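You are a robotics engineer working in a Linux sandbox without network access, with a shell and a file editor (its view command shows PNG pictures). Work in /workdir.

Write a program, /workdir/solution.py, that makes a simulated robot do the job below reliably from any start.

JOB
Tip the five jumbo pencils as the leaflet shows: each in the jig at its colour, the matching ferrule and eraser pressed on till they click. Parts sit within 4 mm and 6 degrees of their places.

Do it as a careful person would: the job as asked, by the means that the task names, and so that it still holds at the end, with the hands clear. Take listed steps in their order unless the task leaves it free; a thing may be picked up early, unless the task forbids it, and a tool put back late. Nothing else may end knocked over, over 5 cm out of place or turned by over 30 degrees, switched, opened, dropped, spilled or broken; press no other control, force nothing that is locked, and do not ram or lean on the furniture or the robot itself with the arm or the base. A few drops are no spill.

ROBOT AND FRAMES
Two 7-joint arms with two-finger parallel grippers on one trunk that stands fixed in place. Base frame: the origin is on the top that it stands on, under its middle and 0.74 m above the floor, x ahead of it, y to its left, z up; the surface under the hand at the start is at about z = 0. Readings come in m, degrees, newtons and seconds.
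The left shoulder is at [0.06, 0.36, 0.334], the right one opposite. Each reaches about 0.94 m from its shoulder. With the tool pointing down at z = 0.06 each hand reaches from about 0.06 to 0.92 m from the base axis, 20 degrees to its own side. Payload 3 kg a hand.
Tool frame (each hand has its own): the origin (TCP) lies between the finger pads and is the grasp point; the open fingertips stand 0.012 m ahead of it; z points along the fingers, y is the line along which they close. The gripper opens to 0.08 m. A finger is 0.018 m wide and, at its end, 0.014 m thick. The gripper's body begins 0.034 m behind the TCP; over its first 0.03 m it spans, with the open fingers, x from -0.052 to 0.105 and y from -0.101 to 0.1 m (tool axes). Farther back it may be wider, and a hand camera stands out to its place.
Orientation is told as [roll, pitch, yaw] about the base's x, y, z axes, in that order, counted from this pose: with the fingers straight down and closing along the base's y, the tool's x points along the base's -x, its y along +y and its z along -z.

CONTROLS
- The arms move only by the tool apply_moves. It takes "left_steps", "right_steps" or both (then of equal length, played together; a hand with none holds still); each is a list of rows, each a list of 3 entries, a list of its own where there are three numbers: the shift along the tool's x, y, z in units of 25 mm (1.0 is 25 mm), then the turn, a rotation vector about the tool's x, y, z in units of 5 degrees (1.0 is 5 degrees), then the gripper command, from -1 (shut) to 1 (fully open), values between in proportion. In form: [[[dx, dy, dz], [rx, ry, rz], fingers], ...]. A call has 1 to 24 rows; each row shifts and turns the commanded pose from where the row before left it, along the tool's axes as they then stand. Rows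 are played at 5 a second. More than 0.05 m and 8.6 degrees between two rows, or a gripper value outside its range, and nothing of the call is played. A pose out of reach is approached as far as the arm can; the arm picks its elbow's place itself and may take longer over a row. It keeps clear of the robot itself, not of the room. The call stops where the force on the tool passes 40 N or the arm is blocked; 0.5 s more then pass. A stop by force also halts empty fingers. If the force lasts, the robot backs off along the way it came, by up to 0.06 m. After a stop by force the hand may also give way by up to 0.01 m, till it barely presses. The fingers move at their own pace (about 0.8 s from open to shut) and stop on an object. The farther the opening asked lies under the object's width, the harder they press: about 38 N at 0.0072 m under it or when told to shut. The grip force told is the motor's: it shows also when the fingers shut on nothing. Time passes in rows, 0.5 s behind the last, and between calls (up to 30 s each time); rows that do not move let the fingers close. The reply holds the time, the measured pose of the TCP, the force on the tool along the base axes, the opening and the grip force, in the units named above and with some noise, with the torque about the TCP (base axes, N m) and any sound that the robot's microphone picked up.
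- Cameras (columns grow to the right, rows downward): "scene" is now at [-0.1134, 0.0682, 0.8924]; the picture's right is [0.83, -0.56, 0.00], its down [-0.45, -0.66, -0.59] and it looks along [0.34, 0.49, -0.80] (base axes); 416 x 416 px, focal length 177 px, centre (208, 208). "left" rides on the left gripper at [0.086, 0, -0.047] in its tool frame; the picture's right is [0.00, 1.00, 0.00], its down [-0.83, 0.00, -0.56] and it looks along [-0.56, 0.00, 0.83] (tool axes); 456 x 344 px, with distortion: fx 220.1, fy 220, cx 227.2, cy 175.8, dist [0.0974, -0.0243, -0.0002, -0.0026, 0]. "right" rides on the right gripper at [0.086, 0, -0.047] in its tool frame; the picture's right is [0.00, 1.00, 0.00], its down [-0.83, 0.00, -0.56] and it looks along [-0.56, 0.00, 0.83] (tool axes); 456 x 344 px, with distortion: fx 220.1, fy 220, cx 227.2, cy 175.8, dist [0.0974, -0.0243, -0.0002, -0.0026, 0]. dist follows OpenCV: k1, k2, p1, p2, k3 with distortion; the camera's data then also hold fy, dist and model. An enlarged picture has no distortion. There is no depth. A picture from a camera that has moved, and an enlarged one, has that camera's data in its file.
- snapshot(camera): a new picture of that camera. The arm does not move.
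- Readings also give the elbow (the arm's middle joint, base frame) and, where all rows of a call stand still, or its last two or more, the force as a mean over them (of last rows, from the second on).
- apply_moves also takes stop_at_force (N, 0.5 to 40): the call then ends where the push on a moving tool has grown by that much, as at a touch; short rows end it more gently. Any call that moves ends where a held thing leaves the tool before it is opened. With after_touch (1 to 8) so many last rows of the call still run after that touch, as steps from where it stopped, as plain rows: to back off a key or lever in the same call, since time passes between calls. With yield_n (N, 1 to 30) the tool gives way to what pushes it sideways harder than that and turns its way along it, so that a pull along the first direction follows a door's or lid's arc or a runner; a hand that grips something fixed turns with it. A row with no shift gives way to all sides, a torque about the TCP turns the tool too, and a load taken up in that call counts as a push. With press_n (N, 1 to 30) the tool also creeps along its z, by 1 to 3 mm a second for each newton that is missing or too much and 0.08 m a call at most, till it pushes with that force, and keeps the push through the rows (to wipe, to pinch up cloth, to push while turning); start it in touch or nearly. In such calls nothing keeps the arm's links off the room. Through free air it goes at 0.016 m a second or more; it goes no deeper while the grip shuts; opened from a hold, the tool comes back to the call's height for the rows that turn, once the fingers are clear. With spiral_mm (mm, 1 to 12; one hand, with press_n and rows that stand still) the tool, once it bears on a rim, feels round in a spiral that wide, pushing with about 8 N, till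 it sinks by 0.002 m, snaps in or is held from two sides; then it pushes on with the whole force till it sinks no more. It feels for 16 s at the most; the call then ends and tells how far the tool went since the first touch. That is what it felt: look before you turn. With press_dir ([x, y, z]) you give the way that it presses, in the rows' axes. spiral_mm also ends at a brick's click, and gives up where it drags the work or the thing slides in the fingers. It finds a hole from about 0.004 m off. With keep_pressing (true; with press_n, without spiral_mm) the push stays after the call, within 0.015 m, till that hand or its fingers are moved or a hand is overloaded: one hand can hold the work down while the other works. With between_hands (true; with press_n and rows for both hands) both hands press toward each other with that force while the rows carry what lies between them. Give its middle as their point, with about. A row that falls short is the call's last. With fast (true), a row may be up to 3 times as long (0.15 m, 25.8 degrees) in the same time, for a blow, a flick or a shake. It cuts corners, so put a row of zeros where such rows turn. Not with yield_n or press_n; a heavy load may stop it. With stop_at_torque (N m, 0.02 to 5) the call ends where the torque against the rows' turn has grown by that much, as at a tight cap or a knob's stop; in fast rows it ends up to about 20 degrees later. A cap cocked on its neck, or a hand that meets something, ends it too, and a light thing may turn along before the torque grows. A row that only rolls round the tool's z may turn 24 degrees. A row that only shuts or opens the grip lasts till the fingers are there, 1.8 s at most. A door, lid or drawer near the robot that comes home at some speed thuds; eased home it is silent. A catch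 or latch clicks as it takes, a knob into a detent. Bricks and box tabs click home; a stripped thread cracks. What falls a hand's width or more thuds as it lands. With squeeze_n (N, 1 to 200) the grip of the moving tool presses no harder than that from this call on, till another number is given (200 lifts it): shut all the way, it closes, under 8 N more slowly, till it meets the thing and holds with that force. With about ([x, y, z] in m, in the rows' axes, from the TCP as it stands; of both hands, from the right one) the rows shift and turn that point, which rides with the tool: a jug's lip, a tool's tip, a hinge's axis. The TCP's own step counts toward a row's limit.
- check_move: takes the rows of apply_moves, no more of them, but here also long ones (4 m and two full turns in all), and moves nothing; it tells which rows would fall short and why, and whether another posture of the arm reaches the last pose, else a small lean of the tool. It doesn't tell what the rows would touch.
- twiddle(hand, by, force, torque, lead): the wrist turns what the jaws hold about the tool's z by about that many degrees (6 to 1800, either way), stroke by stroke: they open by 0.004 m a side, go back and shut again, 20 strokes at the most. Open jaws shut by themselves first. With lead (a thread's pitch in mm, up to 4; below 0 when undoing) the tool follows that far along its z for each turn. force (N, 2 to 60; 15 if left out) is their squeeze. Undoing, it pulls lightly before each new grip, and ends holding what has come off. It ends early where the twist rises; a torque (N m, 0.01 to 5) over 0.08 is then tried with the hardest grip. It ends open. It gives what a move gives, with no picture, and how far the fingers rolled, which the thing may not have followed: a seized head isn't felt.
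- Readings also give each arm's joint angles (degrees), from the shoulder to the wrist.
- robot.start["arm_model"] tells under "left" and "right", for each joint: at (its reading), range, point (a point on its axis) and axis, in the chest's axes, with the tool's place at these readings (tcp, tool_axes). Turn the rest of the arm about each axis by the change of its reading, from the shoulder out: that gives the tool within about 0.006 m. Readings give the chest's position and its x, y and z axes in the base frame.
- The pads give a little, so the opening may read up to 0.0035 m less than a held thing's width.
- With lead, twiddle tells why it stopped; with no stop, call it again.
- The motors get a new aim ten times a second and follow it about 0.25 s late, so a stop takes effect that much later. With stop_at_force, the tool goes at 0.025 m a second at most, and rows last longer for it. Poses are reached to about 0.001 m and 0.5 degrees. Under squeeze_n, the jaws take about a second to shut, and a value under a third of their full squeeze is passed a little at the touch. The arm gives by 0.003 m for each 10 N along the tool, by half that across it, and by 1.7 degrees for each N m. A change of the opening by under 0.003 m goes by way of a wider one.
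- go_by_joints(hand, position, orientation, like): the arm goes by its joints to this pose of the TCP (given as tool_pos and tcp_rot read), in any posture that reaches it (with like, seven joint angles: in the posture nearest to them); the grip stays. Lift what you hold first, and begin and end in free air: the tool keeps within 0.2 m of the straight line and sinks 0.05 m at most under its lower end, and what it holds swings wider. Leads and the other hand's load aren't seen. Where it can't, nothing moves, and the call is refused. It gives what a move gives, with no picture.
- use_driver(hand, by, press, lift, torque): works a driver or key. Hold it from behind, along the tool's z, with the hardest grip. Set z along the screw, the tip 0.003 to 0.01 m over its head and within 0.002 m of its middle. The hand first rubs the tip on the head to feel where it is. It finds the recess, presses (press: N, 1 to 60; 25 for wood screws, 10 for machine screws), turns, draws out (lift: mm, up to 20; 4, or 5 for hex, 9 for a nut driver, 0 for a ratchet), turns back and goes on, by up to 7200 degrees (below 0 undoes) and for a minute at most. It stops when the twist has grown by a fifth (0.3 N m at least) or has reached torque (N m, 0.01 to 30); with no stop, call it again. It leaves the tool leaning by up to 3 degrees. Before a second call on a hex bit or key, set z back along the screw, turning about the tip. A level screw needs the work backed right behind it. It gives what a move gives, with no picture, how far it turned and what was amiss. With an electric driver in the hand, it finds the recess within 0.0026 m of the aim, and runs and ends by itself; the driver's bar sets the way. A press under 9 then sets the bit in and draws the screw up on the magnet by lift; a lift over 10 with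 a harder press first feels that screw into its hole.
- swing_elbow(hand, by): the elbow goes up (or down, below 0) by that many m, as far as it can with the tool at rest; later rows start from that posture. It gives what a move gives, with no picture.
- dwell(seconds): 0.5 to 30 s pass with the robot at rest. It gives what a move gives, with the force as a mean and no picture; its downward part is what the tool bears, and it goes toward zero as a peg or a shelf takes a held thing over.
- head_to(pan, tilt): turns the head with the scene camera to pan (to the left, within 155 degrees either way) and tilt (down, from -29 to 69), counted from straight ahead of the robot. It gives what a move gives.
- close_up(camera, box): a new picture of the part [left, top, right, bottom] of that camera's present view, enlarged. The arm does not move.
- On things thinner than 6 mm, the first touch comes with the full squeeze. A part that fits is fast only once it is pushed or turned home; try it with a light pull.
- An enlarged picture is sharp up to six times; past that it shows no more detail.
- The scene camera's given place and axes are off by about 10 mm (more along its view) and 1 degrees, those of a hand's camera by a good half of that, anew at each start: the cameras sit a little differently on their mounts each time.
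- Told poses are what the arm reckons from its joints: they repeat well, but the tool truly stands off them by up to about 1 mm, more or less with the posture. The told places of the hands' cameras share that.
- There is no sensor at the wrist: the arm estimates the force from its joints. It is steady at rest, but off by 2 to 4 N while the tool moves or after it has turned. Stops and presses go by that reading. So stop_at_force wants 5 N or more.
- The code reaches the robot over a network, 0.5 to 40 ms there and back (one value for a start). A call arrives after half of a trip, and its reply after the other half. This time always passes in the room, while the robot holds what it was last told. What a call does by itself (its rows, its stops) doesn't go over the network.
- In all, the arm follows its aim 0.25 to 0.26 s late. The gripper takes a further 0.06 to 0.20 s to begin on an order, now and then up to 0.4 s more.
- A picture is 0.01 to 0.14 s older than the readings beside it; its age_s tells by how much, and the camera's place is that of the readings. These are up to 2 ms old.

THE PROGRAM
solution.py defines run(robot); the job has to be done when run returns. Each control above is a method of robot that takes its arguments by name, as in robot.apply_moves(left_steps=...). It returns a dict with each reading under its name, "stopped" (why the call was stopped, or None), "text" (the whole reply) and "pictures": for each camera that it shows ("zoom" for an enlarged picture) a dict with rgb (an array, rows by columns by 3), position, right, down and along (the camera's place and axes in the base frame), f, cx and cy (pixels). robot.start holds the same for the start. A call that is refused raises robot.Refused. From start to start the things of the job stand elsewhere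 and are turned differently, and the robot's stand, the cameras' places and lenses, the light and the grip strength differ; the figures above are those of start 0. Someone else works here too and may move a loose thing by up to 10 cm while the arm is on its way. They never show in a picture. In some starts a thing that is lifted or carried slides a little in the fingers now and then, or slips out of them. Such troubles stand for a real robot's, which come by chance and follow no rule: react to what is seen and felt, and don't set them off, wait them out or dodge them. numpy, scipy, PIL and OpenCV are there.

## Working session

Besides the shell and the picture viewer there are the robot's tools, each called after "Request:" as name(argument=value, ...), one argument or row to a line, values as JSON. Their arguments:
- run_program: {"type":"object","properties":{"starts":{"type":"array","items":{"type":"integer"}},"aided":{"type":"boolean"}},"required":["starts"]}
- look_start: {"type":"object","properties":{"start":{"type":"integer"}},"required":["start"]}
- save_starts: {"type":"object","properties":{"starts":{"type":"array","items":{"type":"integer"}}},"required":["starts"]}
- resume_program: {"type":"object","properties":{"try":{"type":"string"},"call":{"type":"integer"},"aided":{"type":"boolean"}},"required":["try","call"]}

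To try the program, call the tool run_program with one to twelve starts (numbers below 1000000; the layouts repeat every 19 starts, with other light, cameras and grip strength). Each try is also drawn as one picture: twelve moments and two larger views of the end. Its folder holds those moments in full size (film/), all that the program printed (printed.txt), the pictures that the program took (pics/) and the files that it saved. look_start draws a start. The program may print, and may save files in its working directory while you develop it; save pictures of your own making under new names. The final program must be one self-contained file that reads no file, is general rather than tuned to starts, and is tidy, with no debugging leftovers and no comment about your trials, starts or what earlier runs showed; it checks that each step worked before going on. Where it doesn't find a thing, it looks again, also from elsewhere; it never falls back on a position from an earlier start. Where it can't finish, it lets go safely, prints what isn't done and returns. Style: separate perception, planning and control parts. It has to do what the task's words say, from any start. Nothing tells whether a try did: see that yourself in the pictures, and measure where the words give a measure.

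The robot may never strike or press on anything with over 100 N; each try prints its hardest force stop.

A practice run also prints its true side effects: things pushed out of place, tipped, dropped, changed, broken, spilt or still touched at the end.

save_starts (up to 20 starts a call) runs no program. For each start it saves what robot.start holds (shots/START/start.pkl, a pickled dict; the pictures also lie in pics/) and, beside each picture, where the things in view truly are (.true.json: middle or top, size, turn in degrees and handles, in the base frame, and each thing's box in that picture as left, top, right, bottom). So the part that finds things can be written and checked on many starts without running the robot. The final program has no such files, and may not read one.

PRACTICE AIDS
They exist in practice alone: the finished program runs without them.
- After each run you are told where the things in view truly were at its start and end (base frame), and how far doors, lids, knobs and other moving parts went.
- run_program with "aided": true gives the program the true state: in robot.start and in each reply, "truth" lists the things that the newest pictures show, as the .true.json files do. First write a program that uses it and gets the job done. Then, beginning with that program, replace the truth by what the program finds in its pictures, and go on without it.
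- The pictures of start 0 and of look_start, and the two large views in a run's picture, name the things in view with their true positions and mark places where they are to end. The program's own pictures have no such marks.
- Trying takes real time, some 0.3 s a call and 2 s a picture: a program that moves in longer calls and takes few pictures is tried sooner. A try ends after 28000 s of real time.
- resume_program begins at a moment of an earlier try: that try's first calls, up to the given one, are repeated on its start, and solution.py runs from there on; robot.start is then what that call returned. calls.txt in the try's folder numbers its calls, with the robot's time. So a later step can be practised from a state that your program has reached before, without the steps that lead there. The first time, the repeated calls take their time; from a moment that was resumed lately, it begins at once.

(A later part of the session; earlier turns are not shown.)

View /workdir/pics/all1.png

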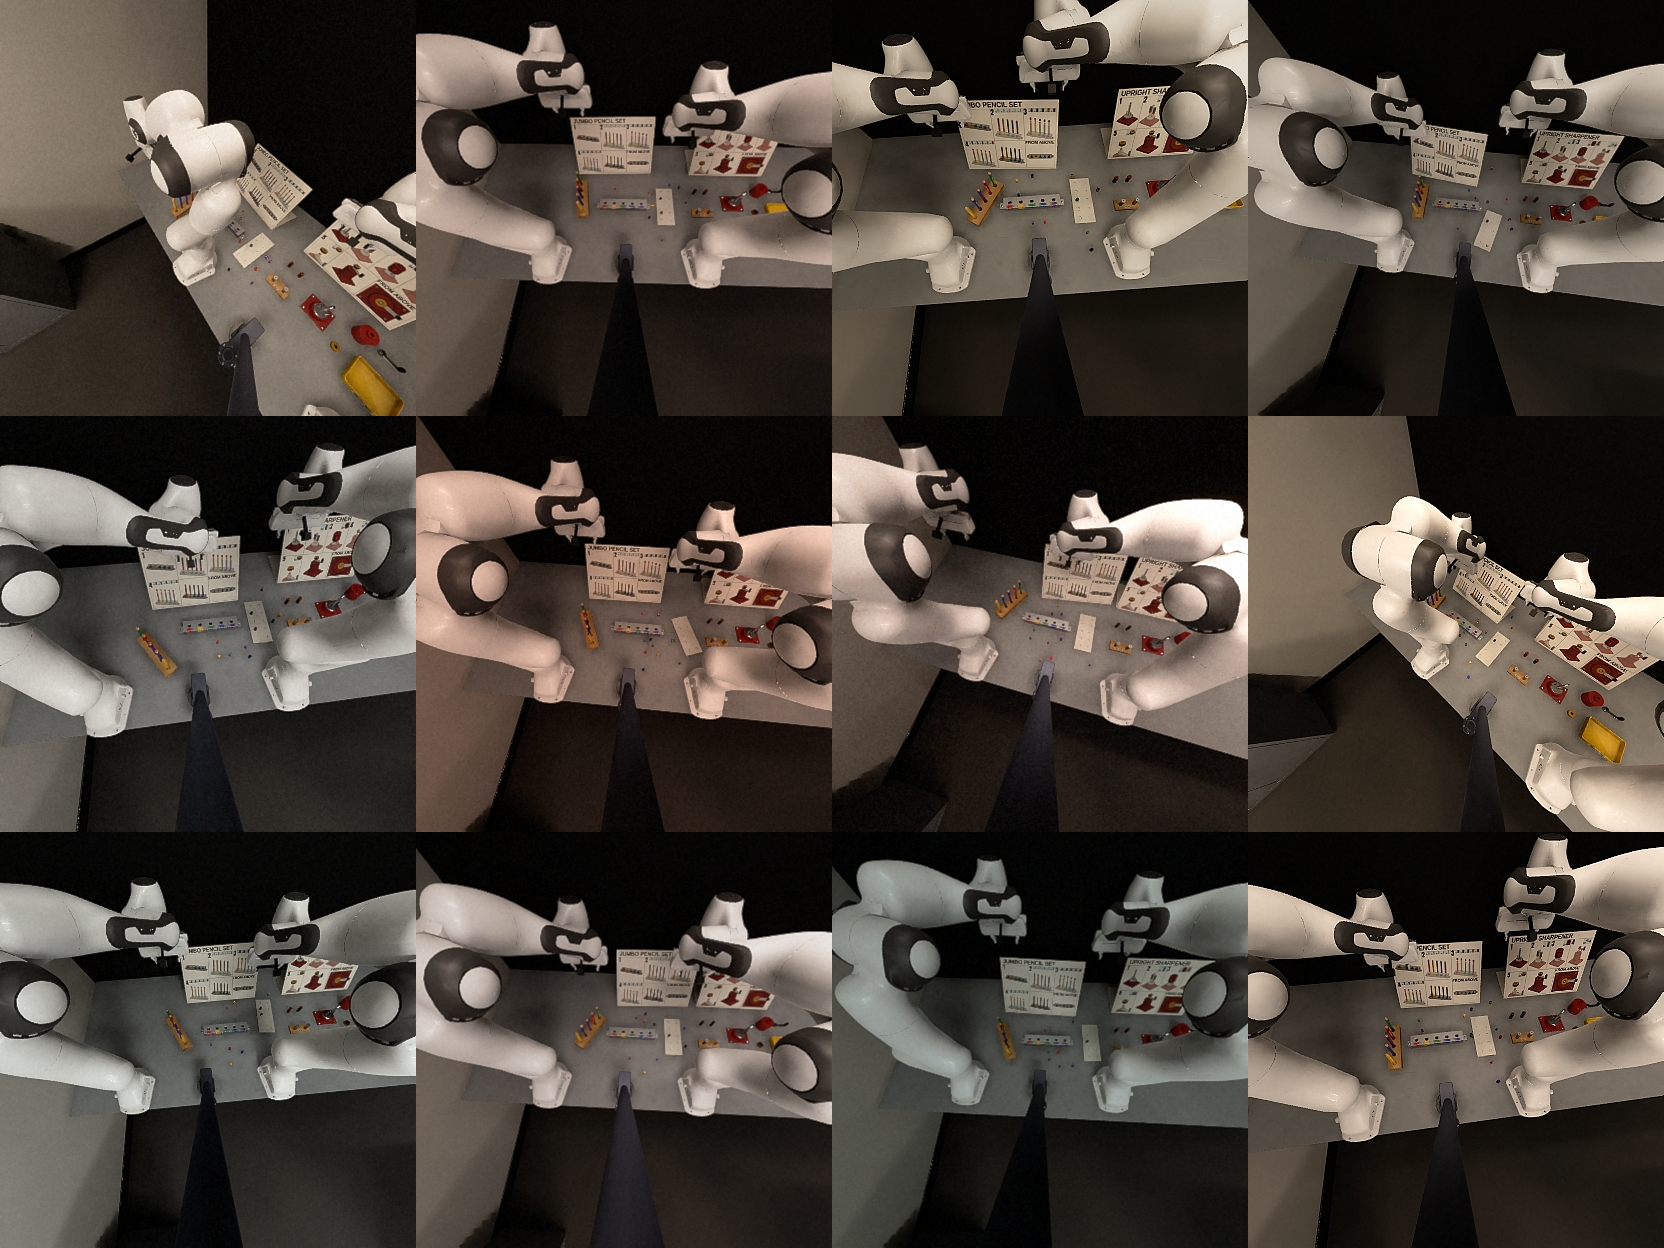

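```bash
cd /workdir; cat > solution.py <<'E'
import numpy as np, pickle
def run(robot):
    print(robot.start.keys())
    for box in ([150,105,245,185],[150,110,200,160],[195,110,245,160],[150,135,200,185],[195,135,245,185],[175,170,245,240],[225,165,295,235],[130,160,200,230],[130,130,290,290]):
        r=robot.close_up(camera='scene',box=box)
        p=r['pictures']
        print(r['text']); print({k:{a:(b if a!='rgb' else b.shape) for a,b in v.items()} for k,v in p.items()})
    print(r.keys())
    for t in r['truth']['things'] if isinstance(r['truth'],dict) else r['truth']: print(t)
E
```

```text
(no output)
```

Request:
run_program(
  starts=[1],
  aided=true,
)

```text
start 1: the program ran to its end; ended at 0 s after 9 calls; force stops 0; side effects: none; picture: runs/003_start1/film.png
truly, at the start (base frame, m): jumbo pencil middle [0.379, 0.249, 0.077], turned -81.0 degrees; jumbo pencil middle [0.255, 0.23, 0.077], turned -56.0 degrees; jumbo pencil middle [0.421, 0.256, 0.077], turned -31.0 degrees; jumbo pencil middle [0.296, 0.236, 0.077], turned -6.0 degrees; jumbo pencil middle [0.338, 0.243, 0.077], turned 19.0 degrees; ferrule middle [0.381, -0.125, 0.009], turned -88.0 degrees; ferrule middle [0.425, -0.293, 0.009], turned -144.0 degrees; eraser plug middle [0.441, -0.241, 0.011], turned 57.0 degrees; leaflet middle [0.61, 0.077, 0.133], turned -88.0 degrees; rusty cutter middle [0.39, -0.37, 0.021], turned -90.0 degrees; rusty cutter middle [0.39, -0.43, 0.021], turned -90.0 degrees; tip board middle [0.305, -0.205, 0.006], turned -90.0 degrees; cutter board middle [0.27, -0.4, 0.012], turned -90.0 degrees; leaflet middle [0.609, -0.57, 0.133], turned -90.0 degrees; jumbo pencil block middle [0.338, 0.243, 0.016], turned -81.0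 degrees
truly, at the end (base frame, m): jumbo pencil middle [0.379, 0.249, 0.077], turned -81.0 degrees; jumbo pencil middle [0.255, 0.23, 0.077], turned -56.0 degrees; jumbo pencil middle [0.421, 0.256, 0.077], turned -31.0 degrees; jumbo pencil middle [0.296, 0.236, 0.077], turned -6.0 degrees; jumbo pencil middle [0.338, 0.243, 0.077], turned 19.0 degrees; ferrule middle [0.263, -0.183, 0.017], turned -90.0 degrees; eraser plug middle [0.409, 0.071, 0.011], turned 115.0 degrees; ferrule middle [0.381, -0.125, 0.009], turned -88.0 degrees; eraser plug middle [0.309, -0.138, 0.005], turned 176.0 degrees; ferrule middle [0.425, -0.293, 0.009], turned -144.0 degrees; eraser plug middle [0.119, -0.181, 0.011], turned 151.0 degrees; ferrule middle [0.238, -0.118, 0.009], turned -160.0 degrees; eraser plug middle [0.441, -0.241, 0.011], turned 57.0 degrees; ferrule middle [0.347, -0.183, 0.017], turned -90.0 degrees; eraser plug middle [0.33, -0.322, 0.011], turned 87.0 degrees; leaflet middle [0.61, 0.077, 0.133], turned -88.0 degrees
0.0231, -0.4166]), 'along': array([ 0.4165,  0.0106, -0.9091]), 'f': 457.1, 'cx': 202.8, 'cy': 202.8, 'age_s': 0.033, 'rgb': (416, 416, 3)}}
dict_keys(['stopped', 'text', '2.60 times; it has an f, cx and cy of its own', 'truth', 'pictures'])
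{'name': 'jumbo pencil', 'centre': [0.379, 0.249, 0.077], 'size': [0.014, 0.012, 0.138], 'yaw': -81.0, 'tilt': 0, 'foot_top_z': [0.008, 0.146]}
{'name': 'jumbo pencil', 'centre': [0.255, 0.23, 0.077], 'size': [0.014, 0.012, 0.138], 'yaw': -56.0, 'tilt': 0, 'foot_top_z': [0.008, 0.146]}
{'name': 'jumbo pencil', 'centre': [0.421, 0.256, 0.077], 'size': [0.014, 0.012, 0.138], 'yaw': -31.0, 'tilt': 0, 'foot_top_z': [0.008, 0.146]}
{'name': 'jumbo pencil', 'centre': [0.296, 0.236, 0.077], 'size': [0.014, 0.012, 0.138], 'yaw': -6.0, 'tilt': 0, 'foot_top_z': [0.008, 0.146]}
{'name': 'jumbo pencil', 'centre': [0.338, 0.243, 0.077], 'size': [0.014, 0.012, 0.138], 'yaw': 19.0, 'tilt': 0, 'foot_top_z': [0.008, 0.146]}
{'name': 'ferrule', 'centre': [0.263, -0.183, 0.017], 'size': [0.014, 0.014, 0.018], 'yaw': -90.0, 'tilt': 0, 'foot_top_z': [0.008, 0.026]}
{'name': 'eraser plug', 'centre': [0.409, 0.071, 0.011], 'size': [0.011, 0.011, 0.021], 'yaw': 115.0, 'tilt': 0, 'foot_top_z': [0.0, 0.021]}
{'name': 'ferrule', 'centre': [0.381, -0.125, 0.009], 'size': [0.014, 0.014, 0.018], 'yaw': -88.0, 'tilt': 0, 'foot_top_z': [0.0, 0.018]}
{'name': 'eraser plug', 'centre': [0.309, -0.138, 0.005], 'size': [0.011, 0.011, 0.021], 'yaw': 176.0, 'tilt': 90, 'foot_top_z': [-0.001, 0.012]}
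{'name': 'ferrule', 'centre': [0.425, -0.293, 0.009], 'size': [0.014, 0.014, 0.018], 'yaw': -144.0, 'tilt': 0, 'foot_top_z': [0.0, 0.018]}
{'name': 'eraser plug', 'centre': [0.119, -0.181, 0.011], 'size': [0.011, 0.011, 0.021], 'yaw': 151.0, 'tilt': 0, 'foot_top_z': [0.0, 0.021]}
{'name': 'ferrule', 'centre': [0.238, -0.118, 0.009], 'size': [0.014, 0.014, 0.018], 'yaw': -160.0, 'tilt': 0, 'foot_top_z': [0.0, 0.018]}
{'name': 'eraser plug', 'centre': [0.441, -0.241, 0.011], 'size': [0.011, 0.011, 0.021], 'yaw': 57.0, 'tilt': 0, 'foot_top_z': [0.0, 0.021]}
{'name': 'ferrule', 'centre': [0.347, -0.183, 0.017], 'size': [0.014, 0.014, 0.018], 'yaw': -90.0, 'tilt': 0, 'foot_top_z': [0.008, 0.026]}
{'name': 'eraser plug', 'centre': [0.33, -0.322, 0.011], 'size': [0.011, 0.011, 0.021], 'yaw': 87.0, 'tilt': 0, 'foot_top_z': [0.0, 0.021]}
{'name': 'leaflet', 'centre': [0.61, 0.077, 0.133], 'size': [0.42, 0.193, 0.265], 'yaw': -88.0, 'tilt': 0, 'foot_top_z': [0.0, 0.265]}
```

```bash
cd /workdir; ls runs/003_start1 runs/003_start1/*; head -c 1500 runs/003_start1/printed.txt; cat > mont.py <<'E'
import sys,numpy as np
from PIL import Image
# mont.py out cols scale files...
out,cols,sc=sys.argv[1],int(sys.argv[2]),float(sys.argv[3])
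ims=[Image.open(f).convert('RGB') for f in sys.argv[4:]]
ims=[i.resize((int(i.width*sc),int(i.height*sc)),Image.LANCZOS) for i in ims]
w=max(i.width for i in ims);h=max(i.height for i in ims)
rows=(len(ims)+cols-1)//cols
M=Image.new('RGB',(w*cols,h*rows))
from PIL import ImageDraw
import os
for k,i in enumerate(ims):
    M.paste(i,(k%cols*w,k//cols*h)); ImageDraw.Draw(M).text((k%cols*w+2,k//cols*h+2),os.path.basename(sys.argv[4+k])[:-4],fill=(255,255,0))
M.save(out)
E
python3 mont.py pics/m.png 3 1.3 runs/003_start1/pics/*zoom*.png
```

```text
runs/003_start1/calls.txt
runs/003_start1/film.png
runs/003_start1/printed.txt
runs/003_start1/solution.py

runs/003_start1:
calls.txt
film
film.png
pics
printed.txt
solution.py

runs/003_start1/film:
00_0s.png
01_0s.png
02_0s.png
03_0s.png
04_0s.png
05_0s.png
06_0s.png
07_0s.png
08_0s.png
09_0s.png
10_0s.png
11_0s.png

runs/003_start1/pics:
000_left.json
000_left.png
000_right.json
000_right.png
000_scene.json
000_scene.png
001_zoom.json
001_zoom.png
002_zoom.json
002_zoom.png
003_zoom.json
003_zoom.png
004_zoom.json
004_zoom.png
005_zoom.json
005_zoom.png
006_zoom.json
006_zoom.png
007_zoom.json
007_zoom.png
008_zoom.json
008_zoom.png
009_zoom.json
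009_zoom.png
dict_keys(['stopped', 'text', 'time', 'left_tool_pos', 'left_tcp_rot', 'left_force', 'left_torque', 'left_opening', 'left_gripper_force', 'left_joint angles', 'left_elbow', 'right_tool_pos', 'right_tcp_rot', 'right_force', 'right_torque', 'right_opening', 'right_gripper_force', 'right_joint angles', 'right_elbow', 'chest position', 'chest axes', 'head pan, tilt', 'truth', 'pictures', 'arm_model'])
4.38 times; it has an f, cx and cy of its own
{'zoom': {'position': array([-0.0935,  0.0017,  0.8769]), 'right': array([ 0.0254, -0.9997,  0.    ]), 'down': array([-0.9088, -0.0231, -0.4166]), 'along': array([ 0.4165,  0.0106, -0.9091]), 'f': 769.8, 'cx': 254.0, 'cy': 483.9, 'age_s': 0.036, 'rgb': (416, 416, 3)}}
8.32 times; it has an f, cx and cy of its own
{'zoom': {'position': array([-0.0935,  0.0017,  0.8769]), 'right': array([ 0.0254, -0.9997,  0.    ]), 'down': array([-0.9088, -0.0231, -0.4166]), 'along': array([ 0.4165,  0.0106, -0.9091]), 'f': 1462.6, 'cx': 482.6, 'cy': 815.4, 'age_s': 0.033, 'rgb': (416, 416, 3)}}
8.32 times; it has an f, cx and cy of its own
{'zoom': {'position': array([-0.0935,  0.0017,  0.8769]), 'right': array([ 0.0254, -0.9997,  0.    ]), 'down': array([-0.9088, -0.0231, -0.4166]), 'along': array([ 0.4165,  0.0106, -0.9091]), 'f': 1462.6, 'cx': 108.2, 'cy': 815.4, 'age_s': 0.03, 'rgb': (416, 416, 3)}}
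8.32 times; it has an f, cx and cy of its own
{'zoom': {'position': array([-0.0935,  0.0017,  0.8769]), 'right': array([ 0.0254, -0.9997,  0.    ]), 'dow
```

View /workdir/pics/m.png

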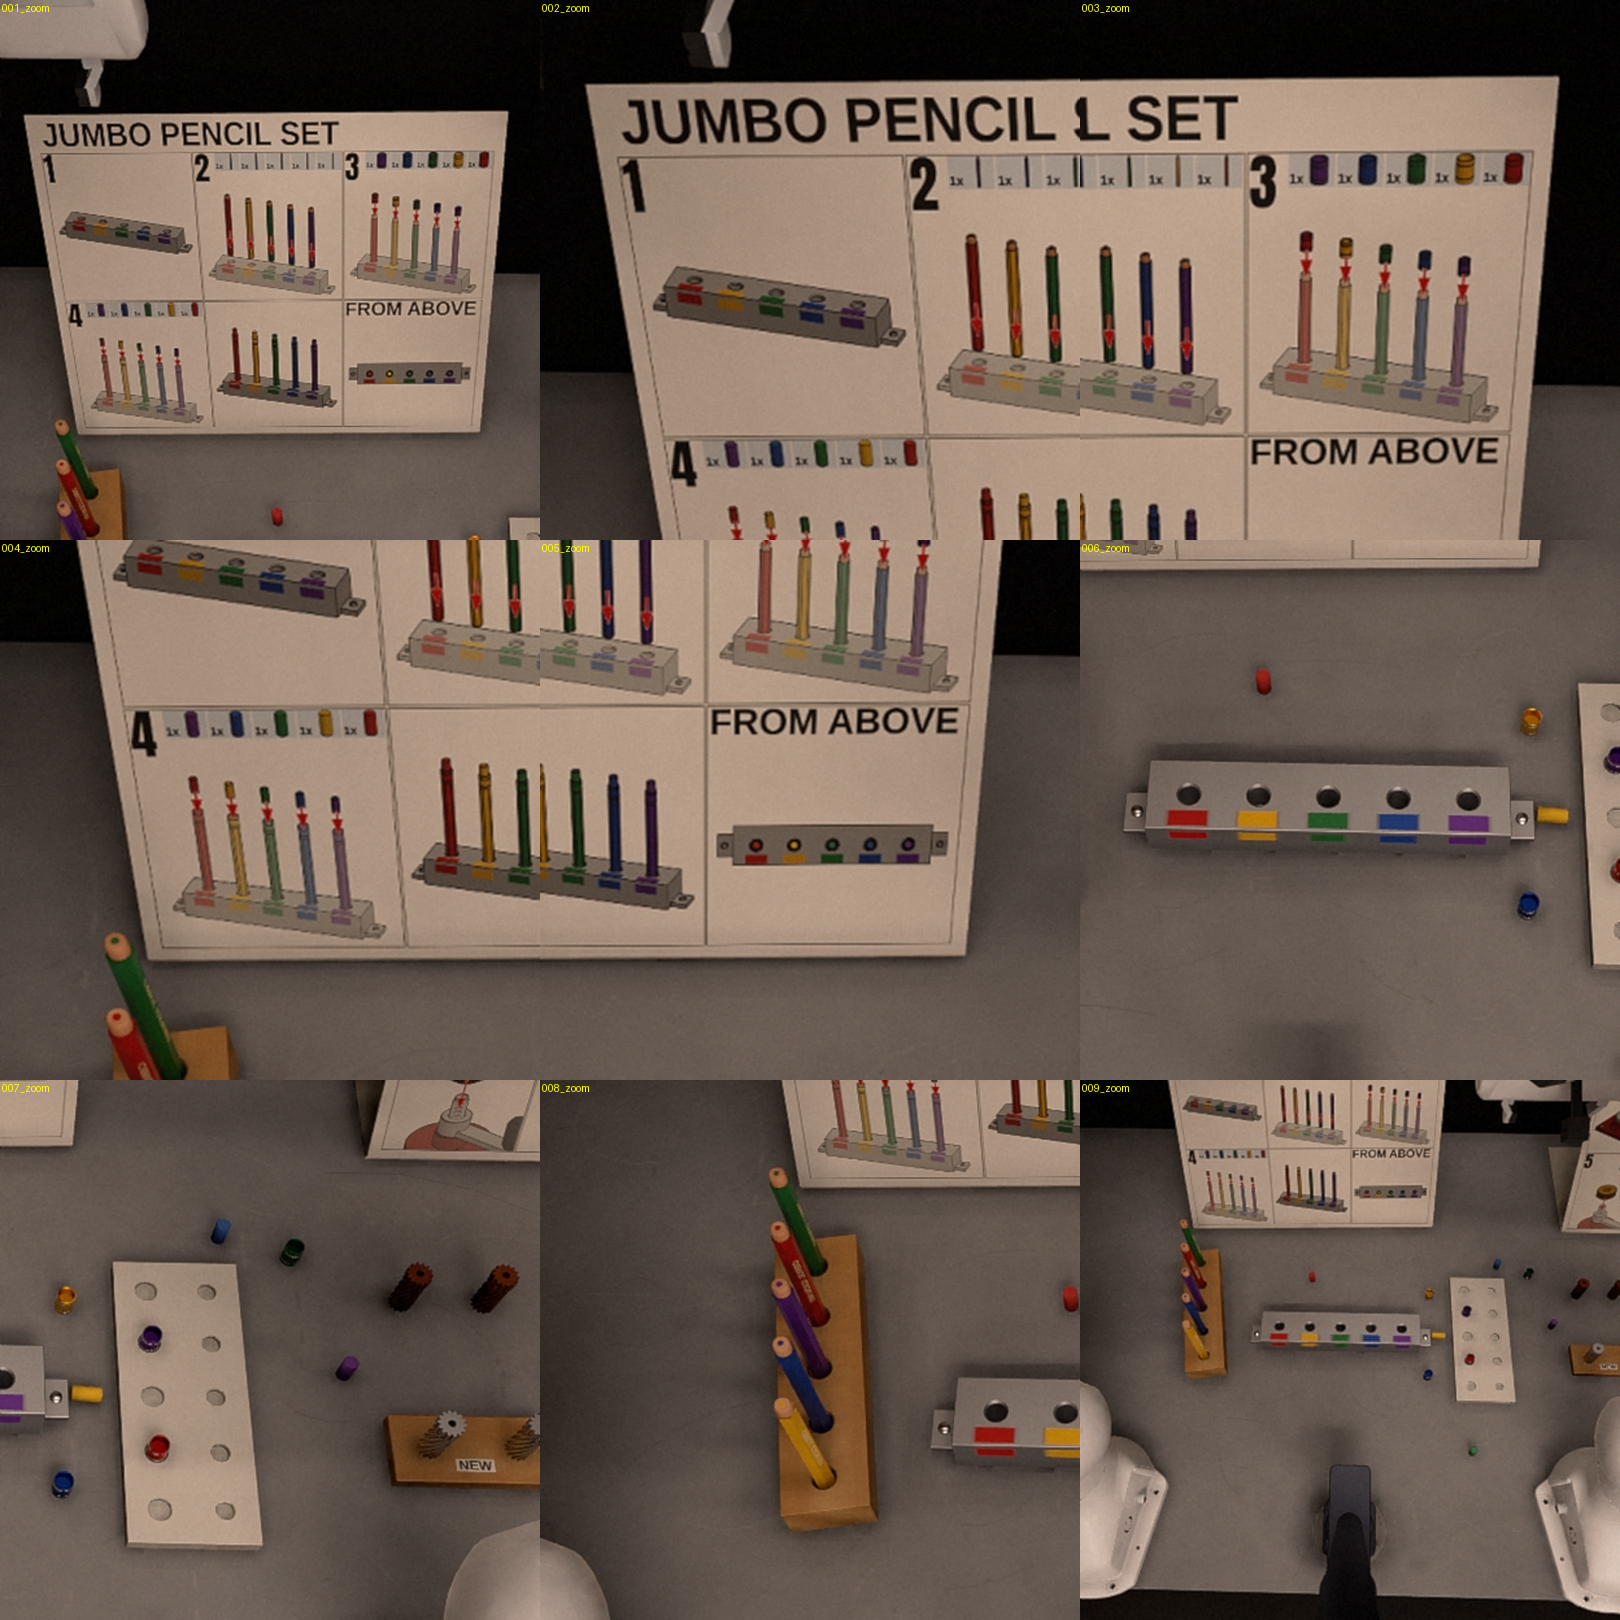

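View /workdir/runs/003_start1/film.png

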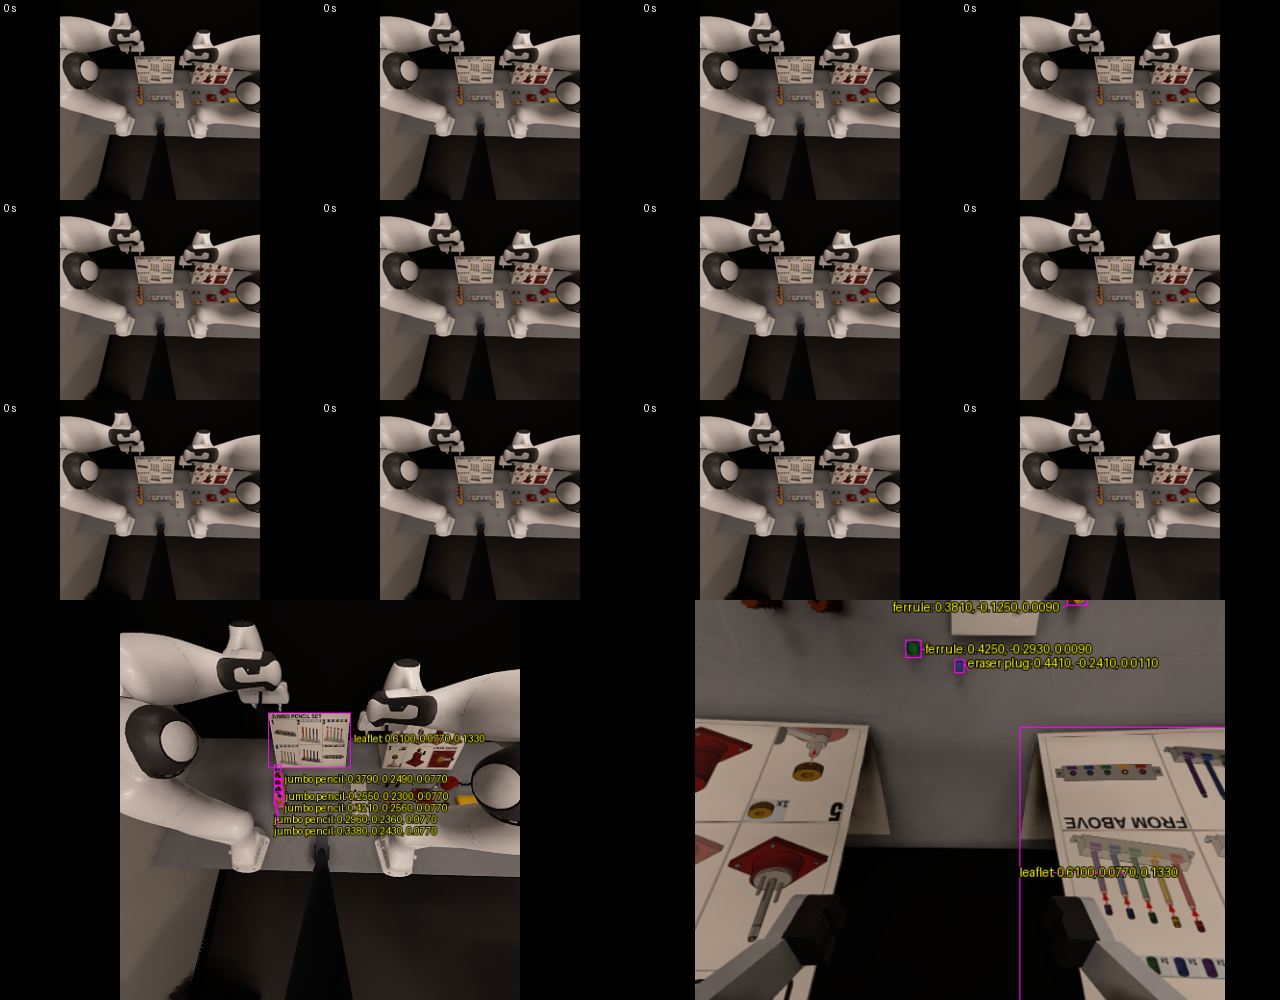

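```bash
mkdir -p /workdir/dev; cd /workdir; cat > dev/base.py <<'E'
import numpy as np, pickle, time, cv2
from scipy.spatial.transform import Rotation as Rot
R0=np.diag([-1.,1.,-1.])
def rpy2R(r): return Rot.from_euler('xyz',r,degrees=True).as_matrix()@R0
def R2rpy(R): return Rot.from_matrix(R@R0).as_euler('xyz',degrees=True)
class Bot:
    def __init__(s,robot):
        s.r=robot; s.st=dict(robot.start); s.grip={h:(1.0 if robot.start[h+'_gripper_force']<2 else -1.0) for h in('left','right')}; s.log=[]
    def up(s,rep):
        s.st.update(rep); return rep
    def pose(s,h): return np.array(s.st[h+'_tool_pos']),rpy2R(s.st[h+'_tcp_rot'])
    def rows(s,p0,Ra,p1,Rb,g,step=0.04,turn=8):
        rv=Rot.from_matrix(Ra.T@Rb).as_rotvec()
        n=max(1,int(np.ceil(np.linalg.norm(p1-p0)/step)),int(np.ceil(np.degrees(np.linalg.norm(rv))/turn)))
        out=[]
        for i in range(n):
            R=Ra@Rot.from_rotvec(rv*i/n).as_matrix()
            out.append([(R.T@(p1-p0)/n/0.025).tolist(),(np.degrees(rv)/n/5).tolist(),g])
        return out
    def move(s,h,p=None,R=None,g=None,step=0.04,turn=8,hold=0,**kw):
        p0,Ra=s.pose(h)
        if g is not None: s.grip[h]=g
        p=p0 if p is None else np.array(p,float); R=Ra if R is None else (rpy2R(R) if np.ndim(R)==1 else R)
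        rows=s.rows(p0,Ra,p,R,s.grip[h],step,turn)+[[[0,0,0],[0,0,0],s.grip[h]]]*hold
        for i in range(0,len(rows),24):
            rep=s.up(s.r.apply_moves(**{h+'_steps':rows[i:i+24]},**kw))
            if rep['stopped']: print('STOP',rep['stopped']); break
        return rep
    def zoom(s,cam,box,tag=''):
        rep=s.r.close_up(camera=cam,box=[float(b) for b in box]); p=rep['pictures']['zoom']
        s.log.append(dict(cam=cam,tag=tag,pic=p,truth=rep.get('truth'),st={k:v for k,v in s.st.items() if k not in('pictures','truth')})); return p
    def snap(s,cam,tag=''):
        rep=s.r.snapshot(camera=cam); p=rep['pictures'][cam]
        s.log.append(dict(cam=cam,tag=tag,pic=p,truth=rep.get('truth'),st={k:v for k,v in s.st.items() if k not in('pictures','truth')})); return p
    def save(s):
        pickle.dump([dict(l,pic=dict(l['pic'])) for l in s.log],open('log.pkl','wb'))
def proj(p,X):
    d=np.asarray(X)-p['position']; z=d@p['along']
    return np.stack([p['cx']+p['f']*(d@p['right'])/z,p['cy']+p['f']*(d@p['down'])/z],-1)
E
cat > dev/e1.py <<'E'
def run(robot):
    b=Bot(robot)
    for h,sg in(('left',1),('right',-1)):
        p,R=b.pose(h)
        t=time.time()
        rep=b.move(h,[p[0],p[1],0.42]); print(time.time()-t,rep['text'],list(rep['pictures']))
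        if p[0]>0.3: b.move(h,[0.35,sg*0.62,0.45],[0,0,sg*45])
        rep=b.move(h,[0.0,sg*0.70,0.45],[0,0,sg*90]); print(rep['text'])
    pan=robot.start['head pan, tilt'][0]
    p=b.snap('scene')
    yc=0.35 if pan>30 else -0.03
    for x in (0.19,0.47):
        for y in (0.3,0,-0.3):
            u,v=proj(p,[x,y+yc,0])
            b.zoom('scene',[u-36,v-36,u+36,v+36])
    b.save()
E
cat dev/base.py dev/e1.py > solution.py
```

```text
(no output)
```

Request:
run_program(
  starts=[0],
  aided=true,
)

```text
start 0: the program ran to its end; ended at 13 s after 12 calls; force stops 0; side effects: none; picture: runs/004_start0/film.png
truly, at the start (base frame, m): jumbo pencil middle [0.213, 0.697, 0.077], turned -83.0 degrees; jumbo pencil middle [0.088, 0.681, 0.077], turned -58.0 degrees; jumbo pencil middle [0.255, 0.702, 0.077], turned -33.0 degrees; jumbo pencil middle [0.13, 0.686, 0.077], turned -8.0 degrees; jumbo pencil middle [0.171, 0.692, 0.077], turned 17.0 degrees; eraser plug middle [0.275, 0.323, 0.011], turned -91.0 degrees; ferrule middle [0.376, 0.428, 0.009], turned -179.0 degrees; eraser plug middle [0.427, 0.467, 0.011], turned -176.0 degrees; eraser plug middle [0.225, 0.453, 0.011], turned 116.0 degrees; leaflet middle [0.609, -0.12, 0.133], turned -90.0 degrees; rusty cutter middle [0.39, 0.02, 0.021], turned -90.0 degrees; rusty cutter middle [0.39, 0.08, 0.021], turned -90.0 degrees; jumbo pencil block middle [0.171, 0.692, 0.016], turned -83.0 degrees; new cutter middle [0.27, 0.02, 0.033], turned -90.0 degrees; cutter board middle [0.27, 0.05, 0.012], turned -90.0 degrees; bell housing middle [0.4, -0.27, 0.034], turned -90.0 degrees
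truly, at the end (base frame, m): jumbo pencil middle [0.213, 0.697, 0.077], turned -83.0 degrees; jumbo pencil middle [0.088, 0.681, 0.077], turned -58.0 degrees; jumbo pencil middle [0.255, 0.702, 0.077], turned -33.0 degrees; jumbo pencil middle [0.13, 0.686, 0.077], turned -8.0 degrees; jumbo pencil middle [0.171, 0.692, 0.077], turned 17.0 degrees; eraser plug middle [0.275, 0.323, 0.011], turned -91.0 degrees; ferrule middle [0.376, 0.428, 0.009], turned -179.0 degrees; eraser plug middle [0.427, 0.467, 0.011], turned -176.0 degrees; eraser plug middle [0.225, 0.453, 0.011], turned 116.0 degrees; eraser plug middle [0.324, 0.15, 0.011], turned -66.0 degrees

chest position: [0.0001, -0.0002, 0.3341]
chest axes: [[1.0, 0.0, 0.0], [0.0, 1.0, 0.0], [0.0, 0.0, 1.0]]
head pan, tilt: [55.6, 53.5] []
time: 4.1
left_tool_pos: [-0.0005, 0.7008, 0.45]
left_tcp_rot: [-0.2, 0.3, 90.3]
left_force: [-4.5, -1.1, 2.0]
left_torque: [0.1, -0.38, 0.2]
left_opening: 0.0801
left_gripper_force: 0.1
left_joint angles: [-108.4, -38.9, 6.2, 137.1, 4.1, 82.0, -13.9]
left_elbow: [0.111, 0.2349, 0.6312]
right_tool_pos: [0.4856, 0.012, 0.3179]
right_tcp_rot: [0.0, 0.0, -0.1]
right_force: [1.9, 0.2, -3.0]
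right_torque: [-0.02, 0.21, 0.1]
right_opening: 0.0801
right_gripper_force: 0.1
right_joint angles: [36.6, 3.7, 4.7, 116.1, -0.3, 60.2, 41.5]
right_elbow: [0.138, -0.2939, 0.6441]
left joints allow a turn about the tool's z of: [260.0, -160.0]
chest position: [0.0001, -0.0002, 0.3341]
chest axes: [[1.0, -0.0001, 0.0], [0.0001, 1.0, 0.0], [0.0, 0.0, 1.0]]
head pan, tilt: [55.6, 53.5]
0.9282307624816895 time: 5.2
left_tool_pos: [-0.0001, 0.7009, 0.4503]
left_tcp_rot: [-0.2, 0.3, 90.0]
left_force: [-5.1, -1.7, 1.3]
left_torque: [0.14, -0.44, 0.22]
left_opening: 0.0801
left_gripper_force: 0.0
left_joint angles: [-108.4, -38.9, 6.2, 137.0, 4.0, 82.1, -14.1]
left_elbow: [0.111, 0.2349, 0.6312]
right_tool_pos: [0.4848, 0.012, 0.4199]
right_tcp_rot: [0.0, 0.0, -0.1]
right_force: [-1.0, -0.7, -0.7]
right_torque: [0.2, -0.19, -0.1]
right_opening: 0.0801
right_gripper_force: 0.0
right_joint angles: [36.0, 0.3, 5.2, 105.1, 0.0, 74.5, 41.3]
right_elbow: [0.1231, -0.3049, 0.65]
right joints allow a turn about the tool's z of: [70.0, -250.0]
chest position: [0.0001, -0.0002, 0.3341]
chest axes: [[1.0, 0.0, 0.0], [0.0, 1.0, 0.0], [0.0, 0.0, 1.0]]
head pan, tilt: [55.6, 53.5] []
time: 13.3
left_tool_pos: [-0.0002, 0.7009, 0.4503]
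left_tcp_rot: [-0.2, 0.3, 90.0]
left_force: [-4.3, -0.6, 2.3]
left_torque: [-0.04, -0.53, 0.27]
left_opening: 0.0801
left_gripper_force: 0.0
left_joint angles: [-108.3, -38.9, 6.1, 137.0, 4.0, 82.1, -14.0]
left_elbow: [0.1109, 0.2349, 0.6321]
right_tool_pos: [0.0009, -0.7009, 0.4501]
right_tcp_rot: [-0.1, 0.2, -89.8]
right_force: [2.9, -4.9, -1.7]
right_torque: [0.67, 0.49, -0.19]
right_opening: 0.0801
right_gripper_force: 0.0
right_joint angles: [-30.0, -62.7, -42.5, 133.8, -37.4, 99.1, 30.3]
right_elbow: [-0.1871, -0.282, 0.5331]
right joints allow a turn about the tool's z of: [160.0, -260.0]
chest position: [0.0001, -0.0002, 0.3341]
chest axes: [[1.0, 0.0, 0.0], [0.0, 1.0, 0.0], [0.0, 0.0, 1.0]]
head pan, tilt: [55.6, 53.5]
```

```bash
cd /workdir; ls runs runs/004*; cat runs/004*/calls.txt | cut -c1-200; head -30 runs/004*/printed.txt
```

```text
runs:
002_start1
003_start1
004_start0

runs/004_start0:
calls.txt
film
film.png
log.pkl
pics
printed.txt
solution.py
1 1.1 s apply_moves
2 4.1 s apply_moves
3 5.2 s apply_moves
4 10.0 s apply_moves
5 13.3 s apply_moves
6 13.3 s snapshot
7 13.3 s close_up
8 13.4 s close_up
9 13.4 s close_up
10 13.4 s close_up
11 13.4 s close_up
12 13.5 s close_up
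1.145397424697876 time: 1.1
left_tool_pos: [0.0691, 0.7791, 0.4197]
left_tcp_rot: [0.0, 0.1, -0.3]
left_force: [-0.2, 0.7, -0.7]
left_torque: [-0.07, 0.01, 0.03]
left_opening: 0.0801
left_gripper_force: 0.1
left_joint angles: [-86.1, -25.3, -2.2, 131.5, -1.1, 73.8, -88.1]
left_elbow: [0.053, 0.3001, 0.655]
right_tool_pos: [0.4855, 0.012, 0.3179]
right_tcp_rot: [0.0, 0.0, -0.1]
right_force: [0.3, 0.2, -0.2]
right_torque: [-0.02, 0.04, 0.02]
right_opening: 0.0801
right_gripper_force: 0.0
right_joint angles: [36.6, 3.7, 4.7, 116.1, -0.3, 60.2, 41.5]
right_elbow: [0.138, -0.2939, 0.6441]
left joints allow a turn about the tool's z of: [130.0, -240.0]
chest position: [0.0001, -0.0002, 0.3341]
chest axes: [[1.0, 0.0, 0.0], [0.0, 1.0, 0.0], [0.0, 0.0, 1.0]]
head pan, tilt: [55.6, 53.5] []
time: 4.1
left_tool_pos: [-0.0005, 0.7008, 0.45]
left_tcp_rot: [-0.2, 0.3, 90.3]
left_force: [-4.5, -1.1, 2.0]
left_torque: [0.1, -0.38, 0.2]
left_opening: 0.0801
left_gripper_force: 0.1
left_joint angles: [-108.4, -38.9, 6.2, 137.1, 4.1, 82.0, -13.9]
left_elbow: [0.111, 0.2349, 0.6312]
```

```bash
cd /workdir; sed -i "s/; print(time.time()-t,rep\['text'\],list(rep\['pictures'\]))//; s/; print(rep\['text'\])//" dev/e1.py; cat dev/base.py dev/e1.py > solution.py; python3 mont.py pics/m.png 4 1 runs/004_start0/pics/006_scene.png runs/004_start0/pics/*zoom*.png
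```

```text
Traceback (most recent call last):
  File "/workdir/mont.py", line 5, in <module>
    ims=[Image.open(f).convert('RGB') for f in sys.argv[4:]]
         ~~~~~~~~~~^^^
FileNotFoundError: [Errno 2] No such file or directory: 'runs/004_start0/pics/006_scene.png'
```

View /workdir/pics/m.png

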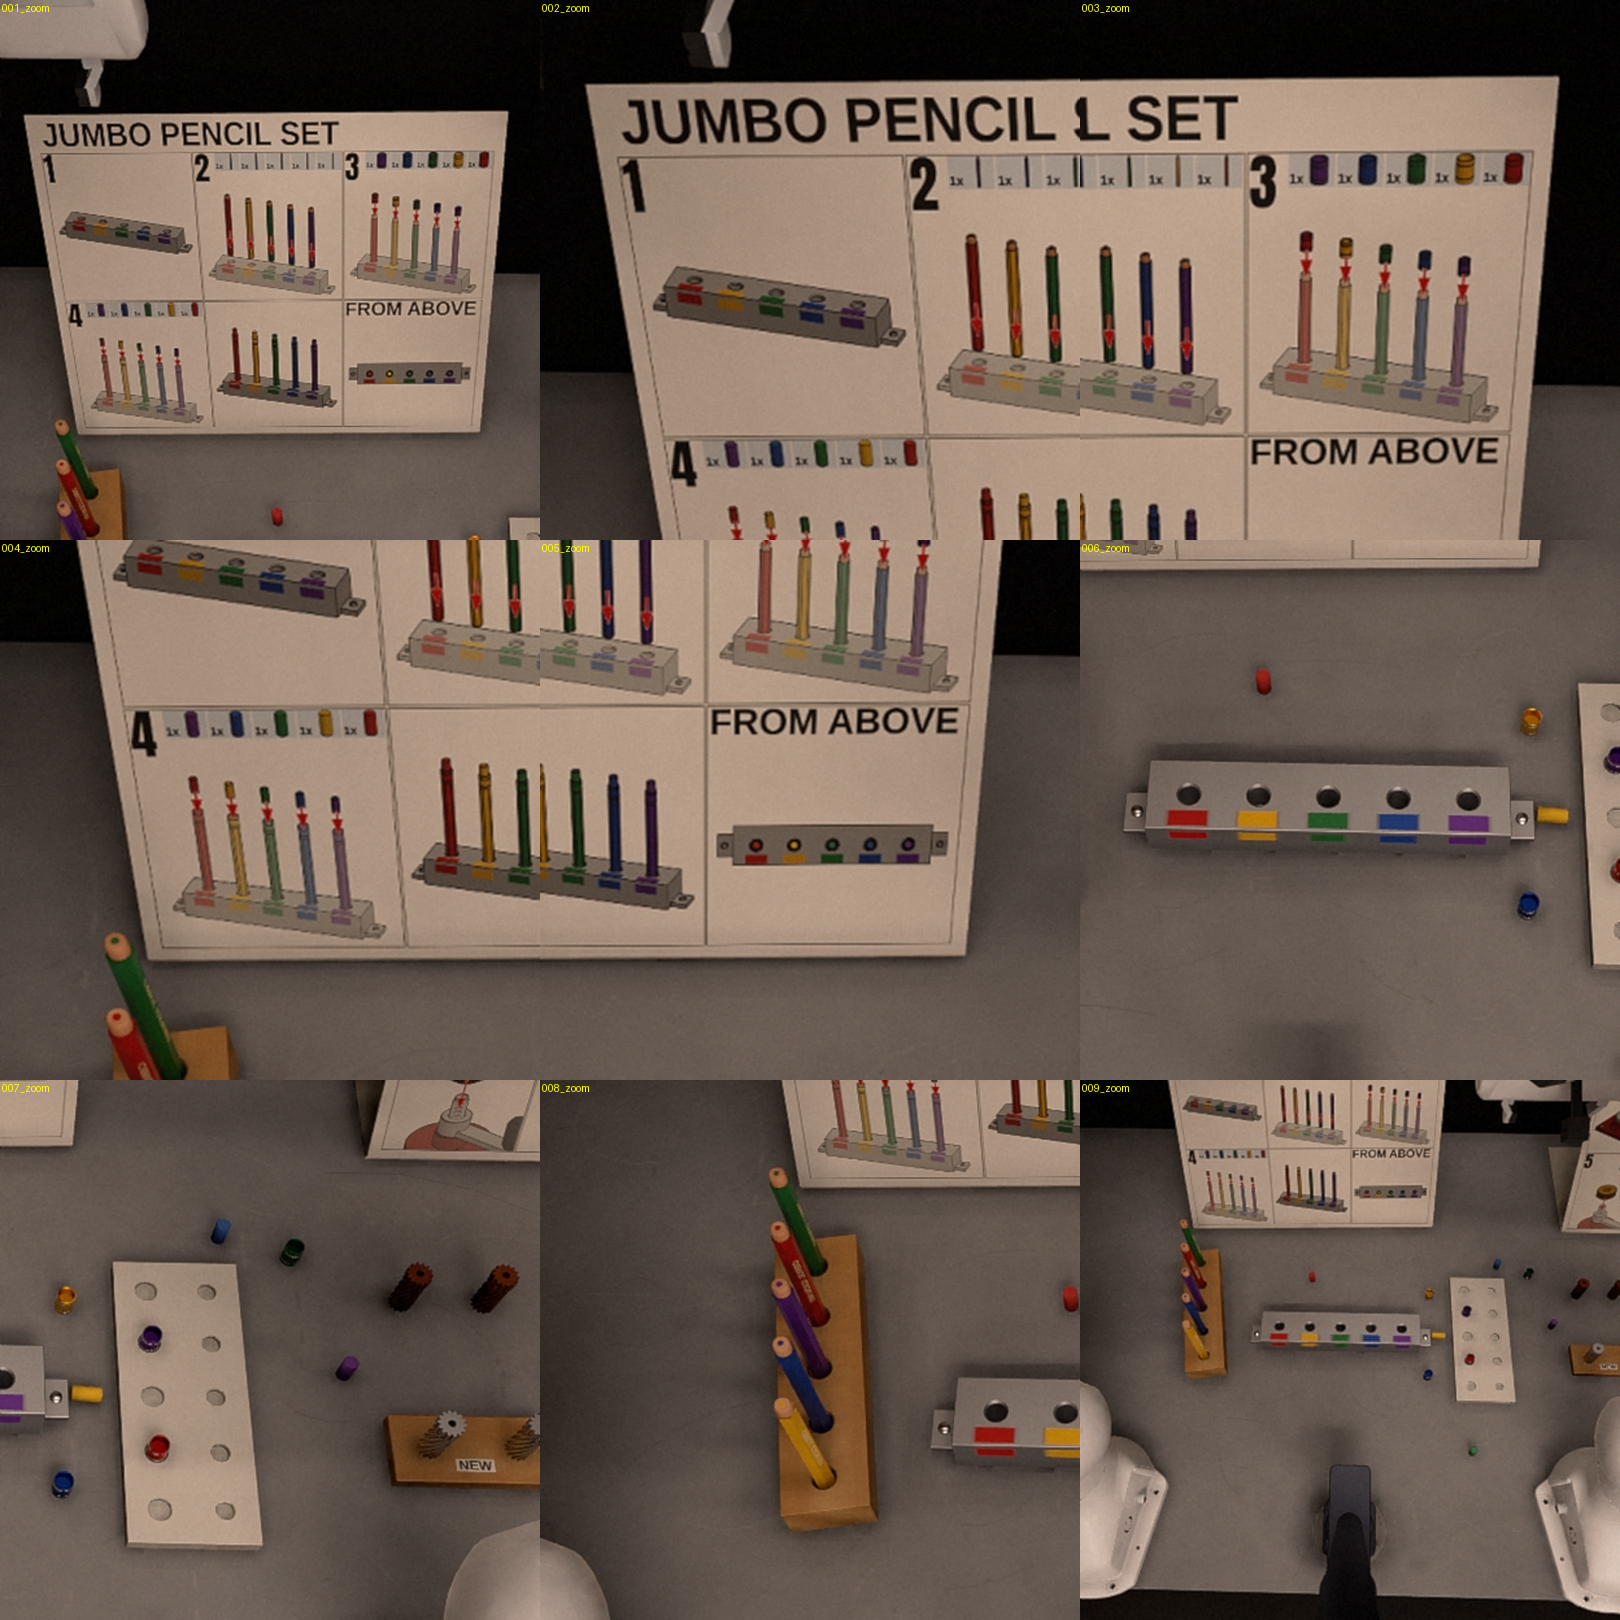

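```bash
cd /workdir; ls runs/004_start0/pics/*.png; python3 mont.py pics/m.png 4 0.9 runs/004_start0/pics/001_scene.png runs/004_start0/pics/*zoom*.png && echo ok
```

```text
runs/004_start0/pics/000_left.png
runs/004_start0/pics/000_right.png
runs/004_start0/pics/000_scene.png
runs/004_start0/pics/008_scene.png
runs/004_start0/pics/009_zoom.png
runs/004_start0/pics/010_zoom.png
runs/004_start0/pics/011_zoom.png
runs/004_start0/pics/012_zoom.png
runs/004_start0/pics/013_zoom.png
runs/004_start0/pics/014_zoom.pngTraceback (most recent call last):
  File "/workdir/mont.py", line 5, in <module>
    ims=[Image.open(f).convert('RGB') for f in sys.argv[4:]]
         ~~~~~~~~~~^^^
    fp = builtins.open(filename, "rb")
FileNotFoundError: [Errno 2] No such file or directory: 'runs/004_start0/pics/001_scene.png'
```

```bash
cd /workdir; python3 mont.py pics/m.png 4 0.9 runs/004_start0/pics/008_scene.png runs/004_start0/pics/*zoom*.png && echo ok
```

```text
ok
```

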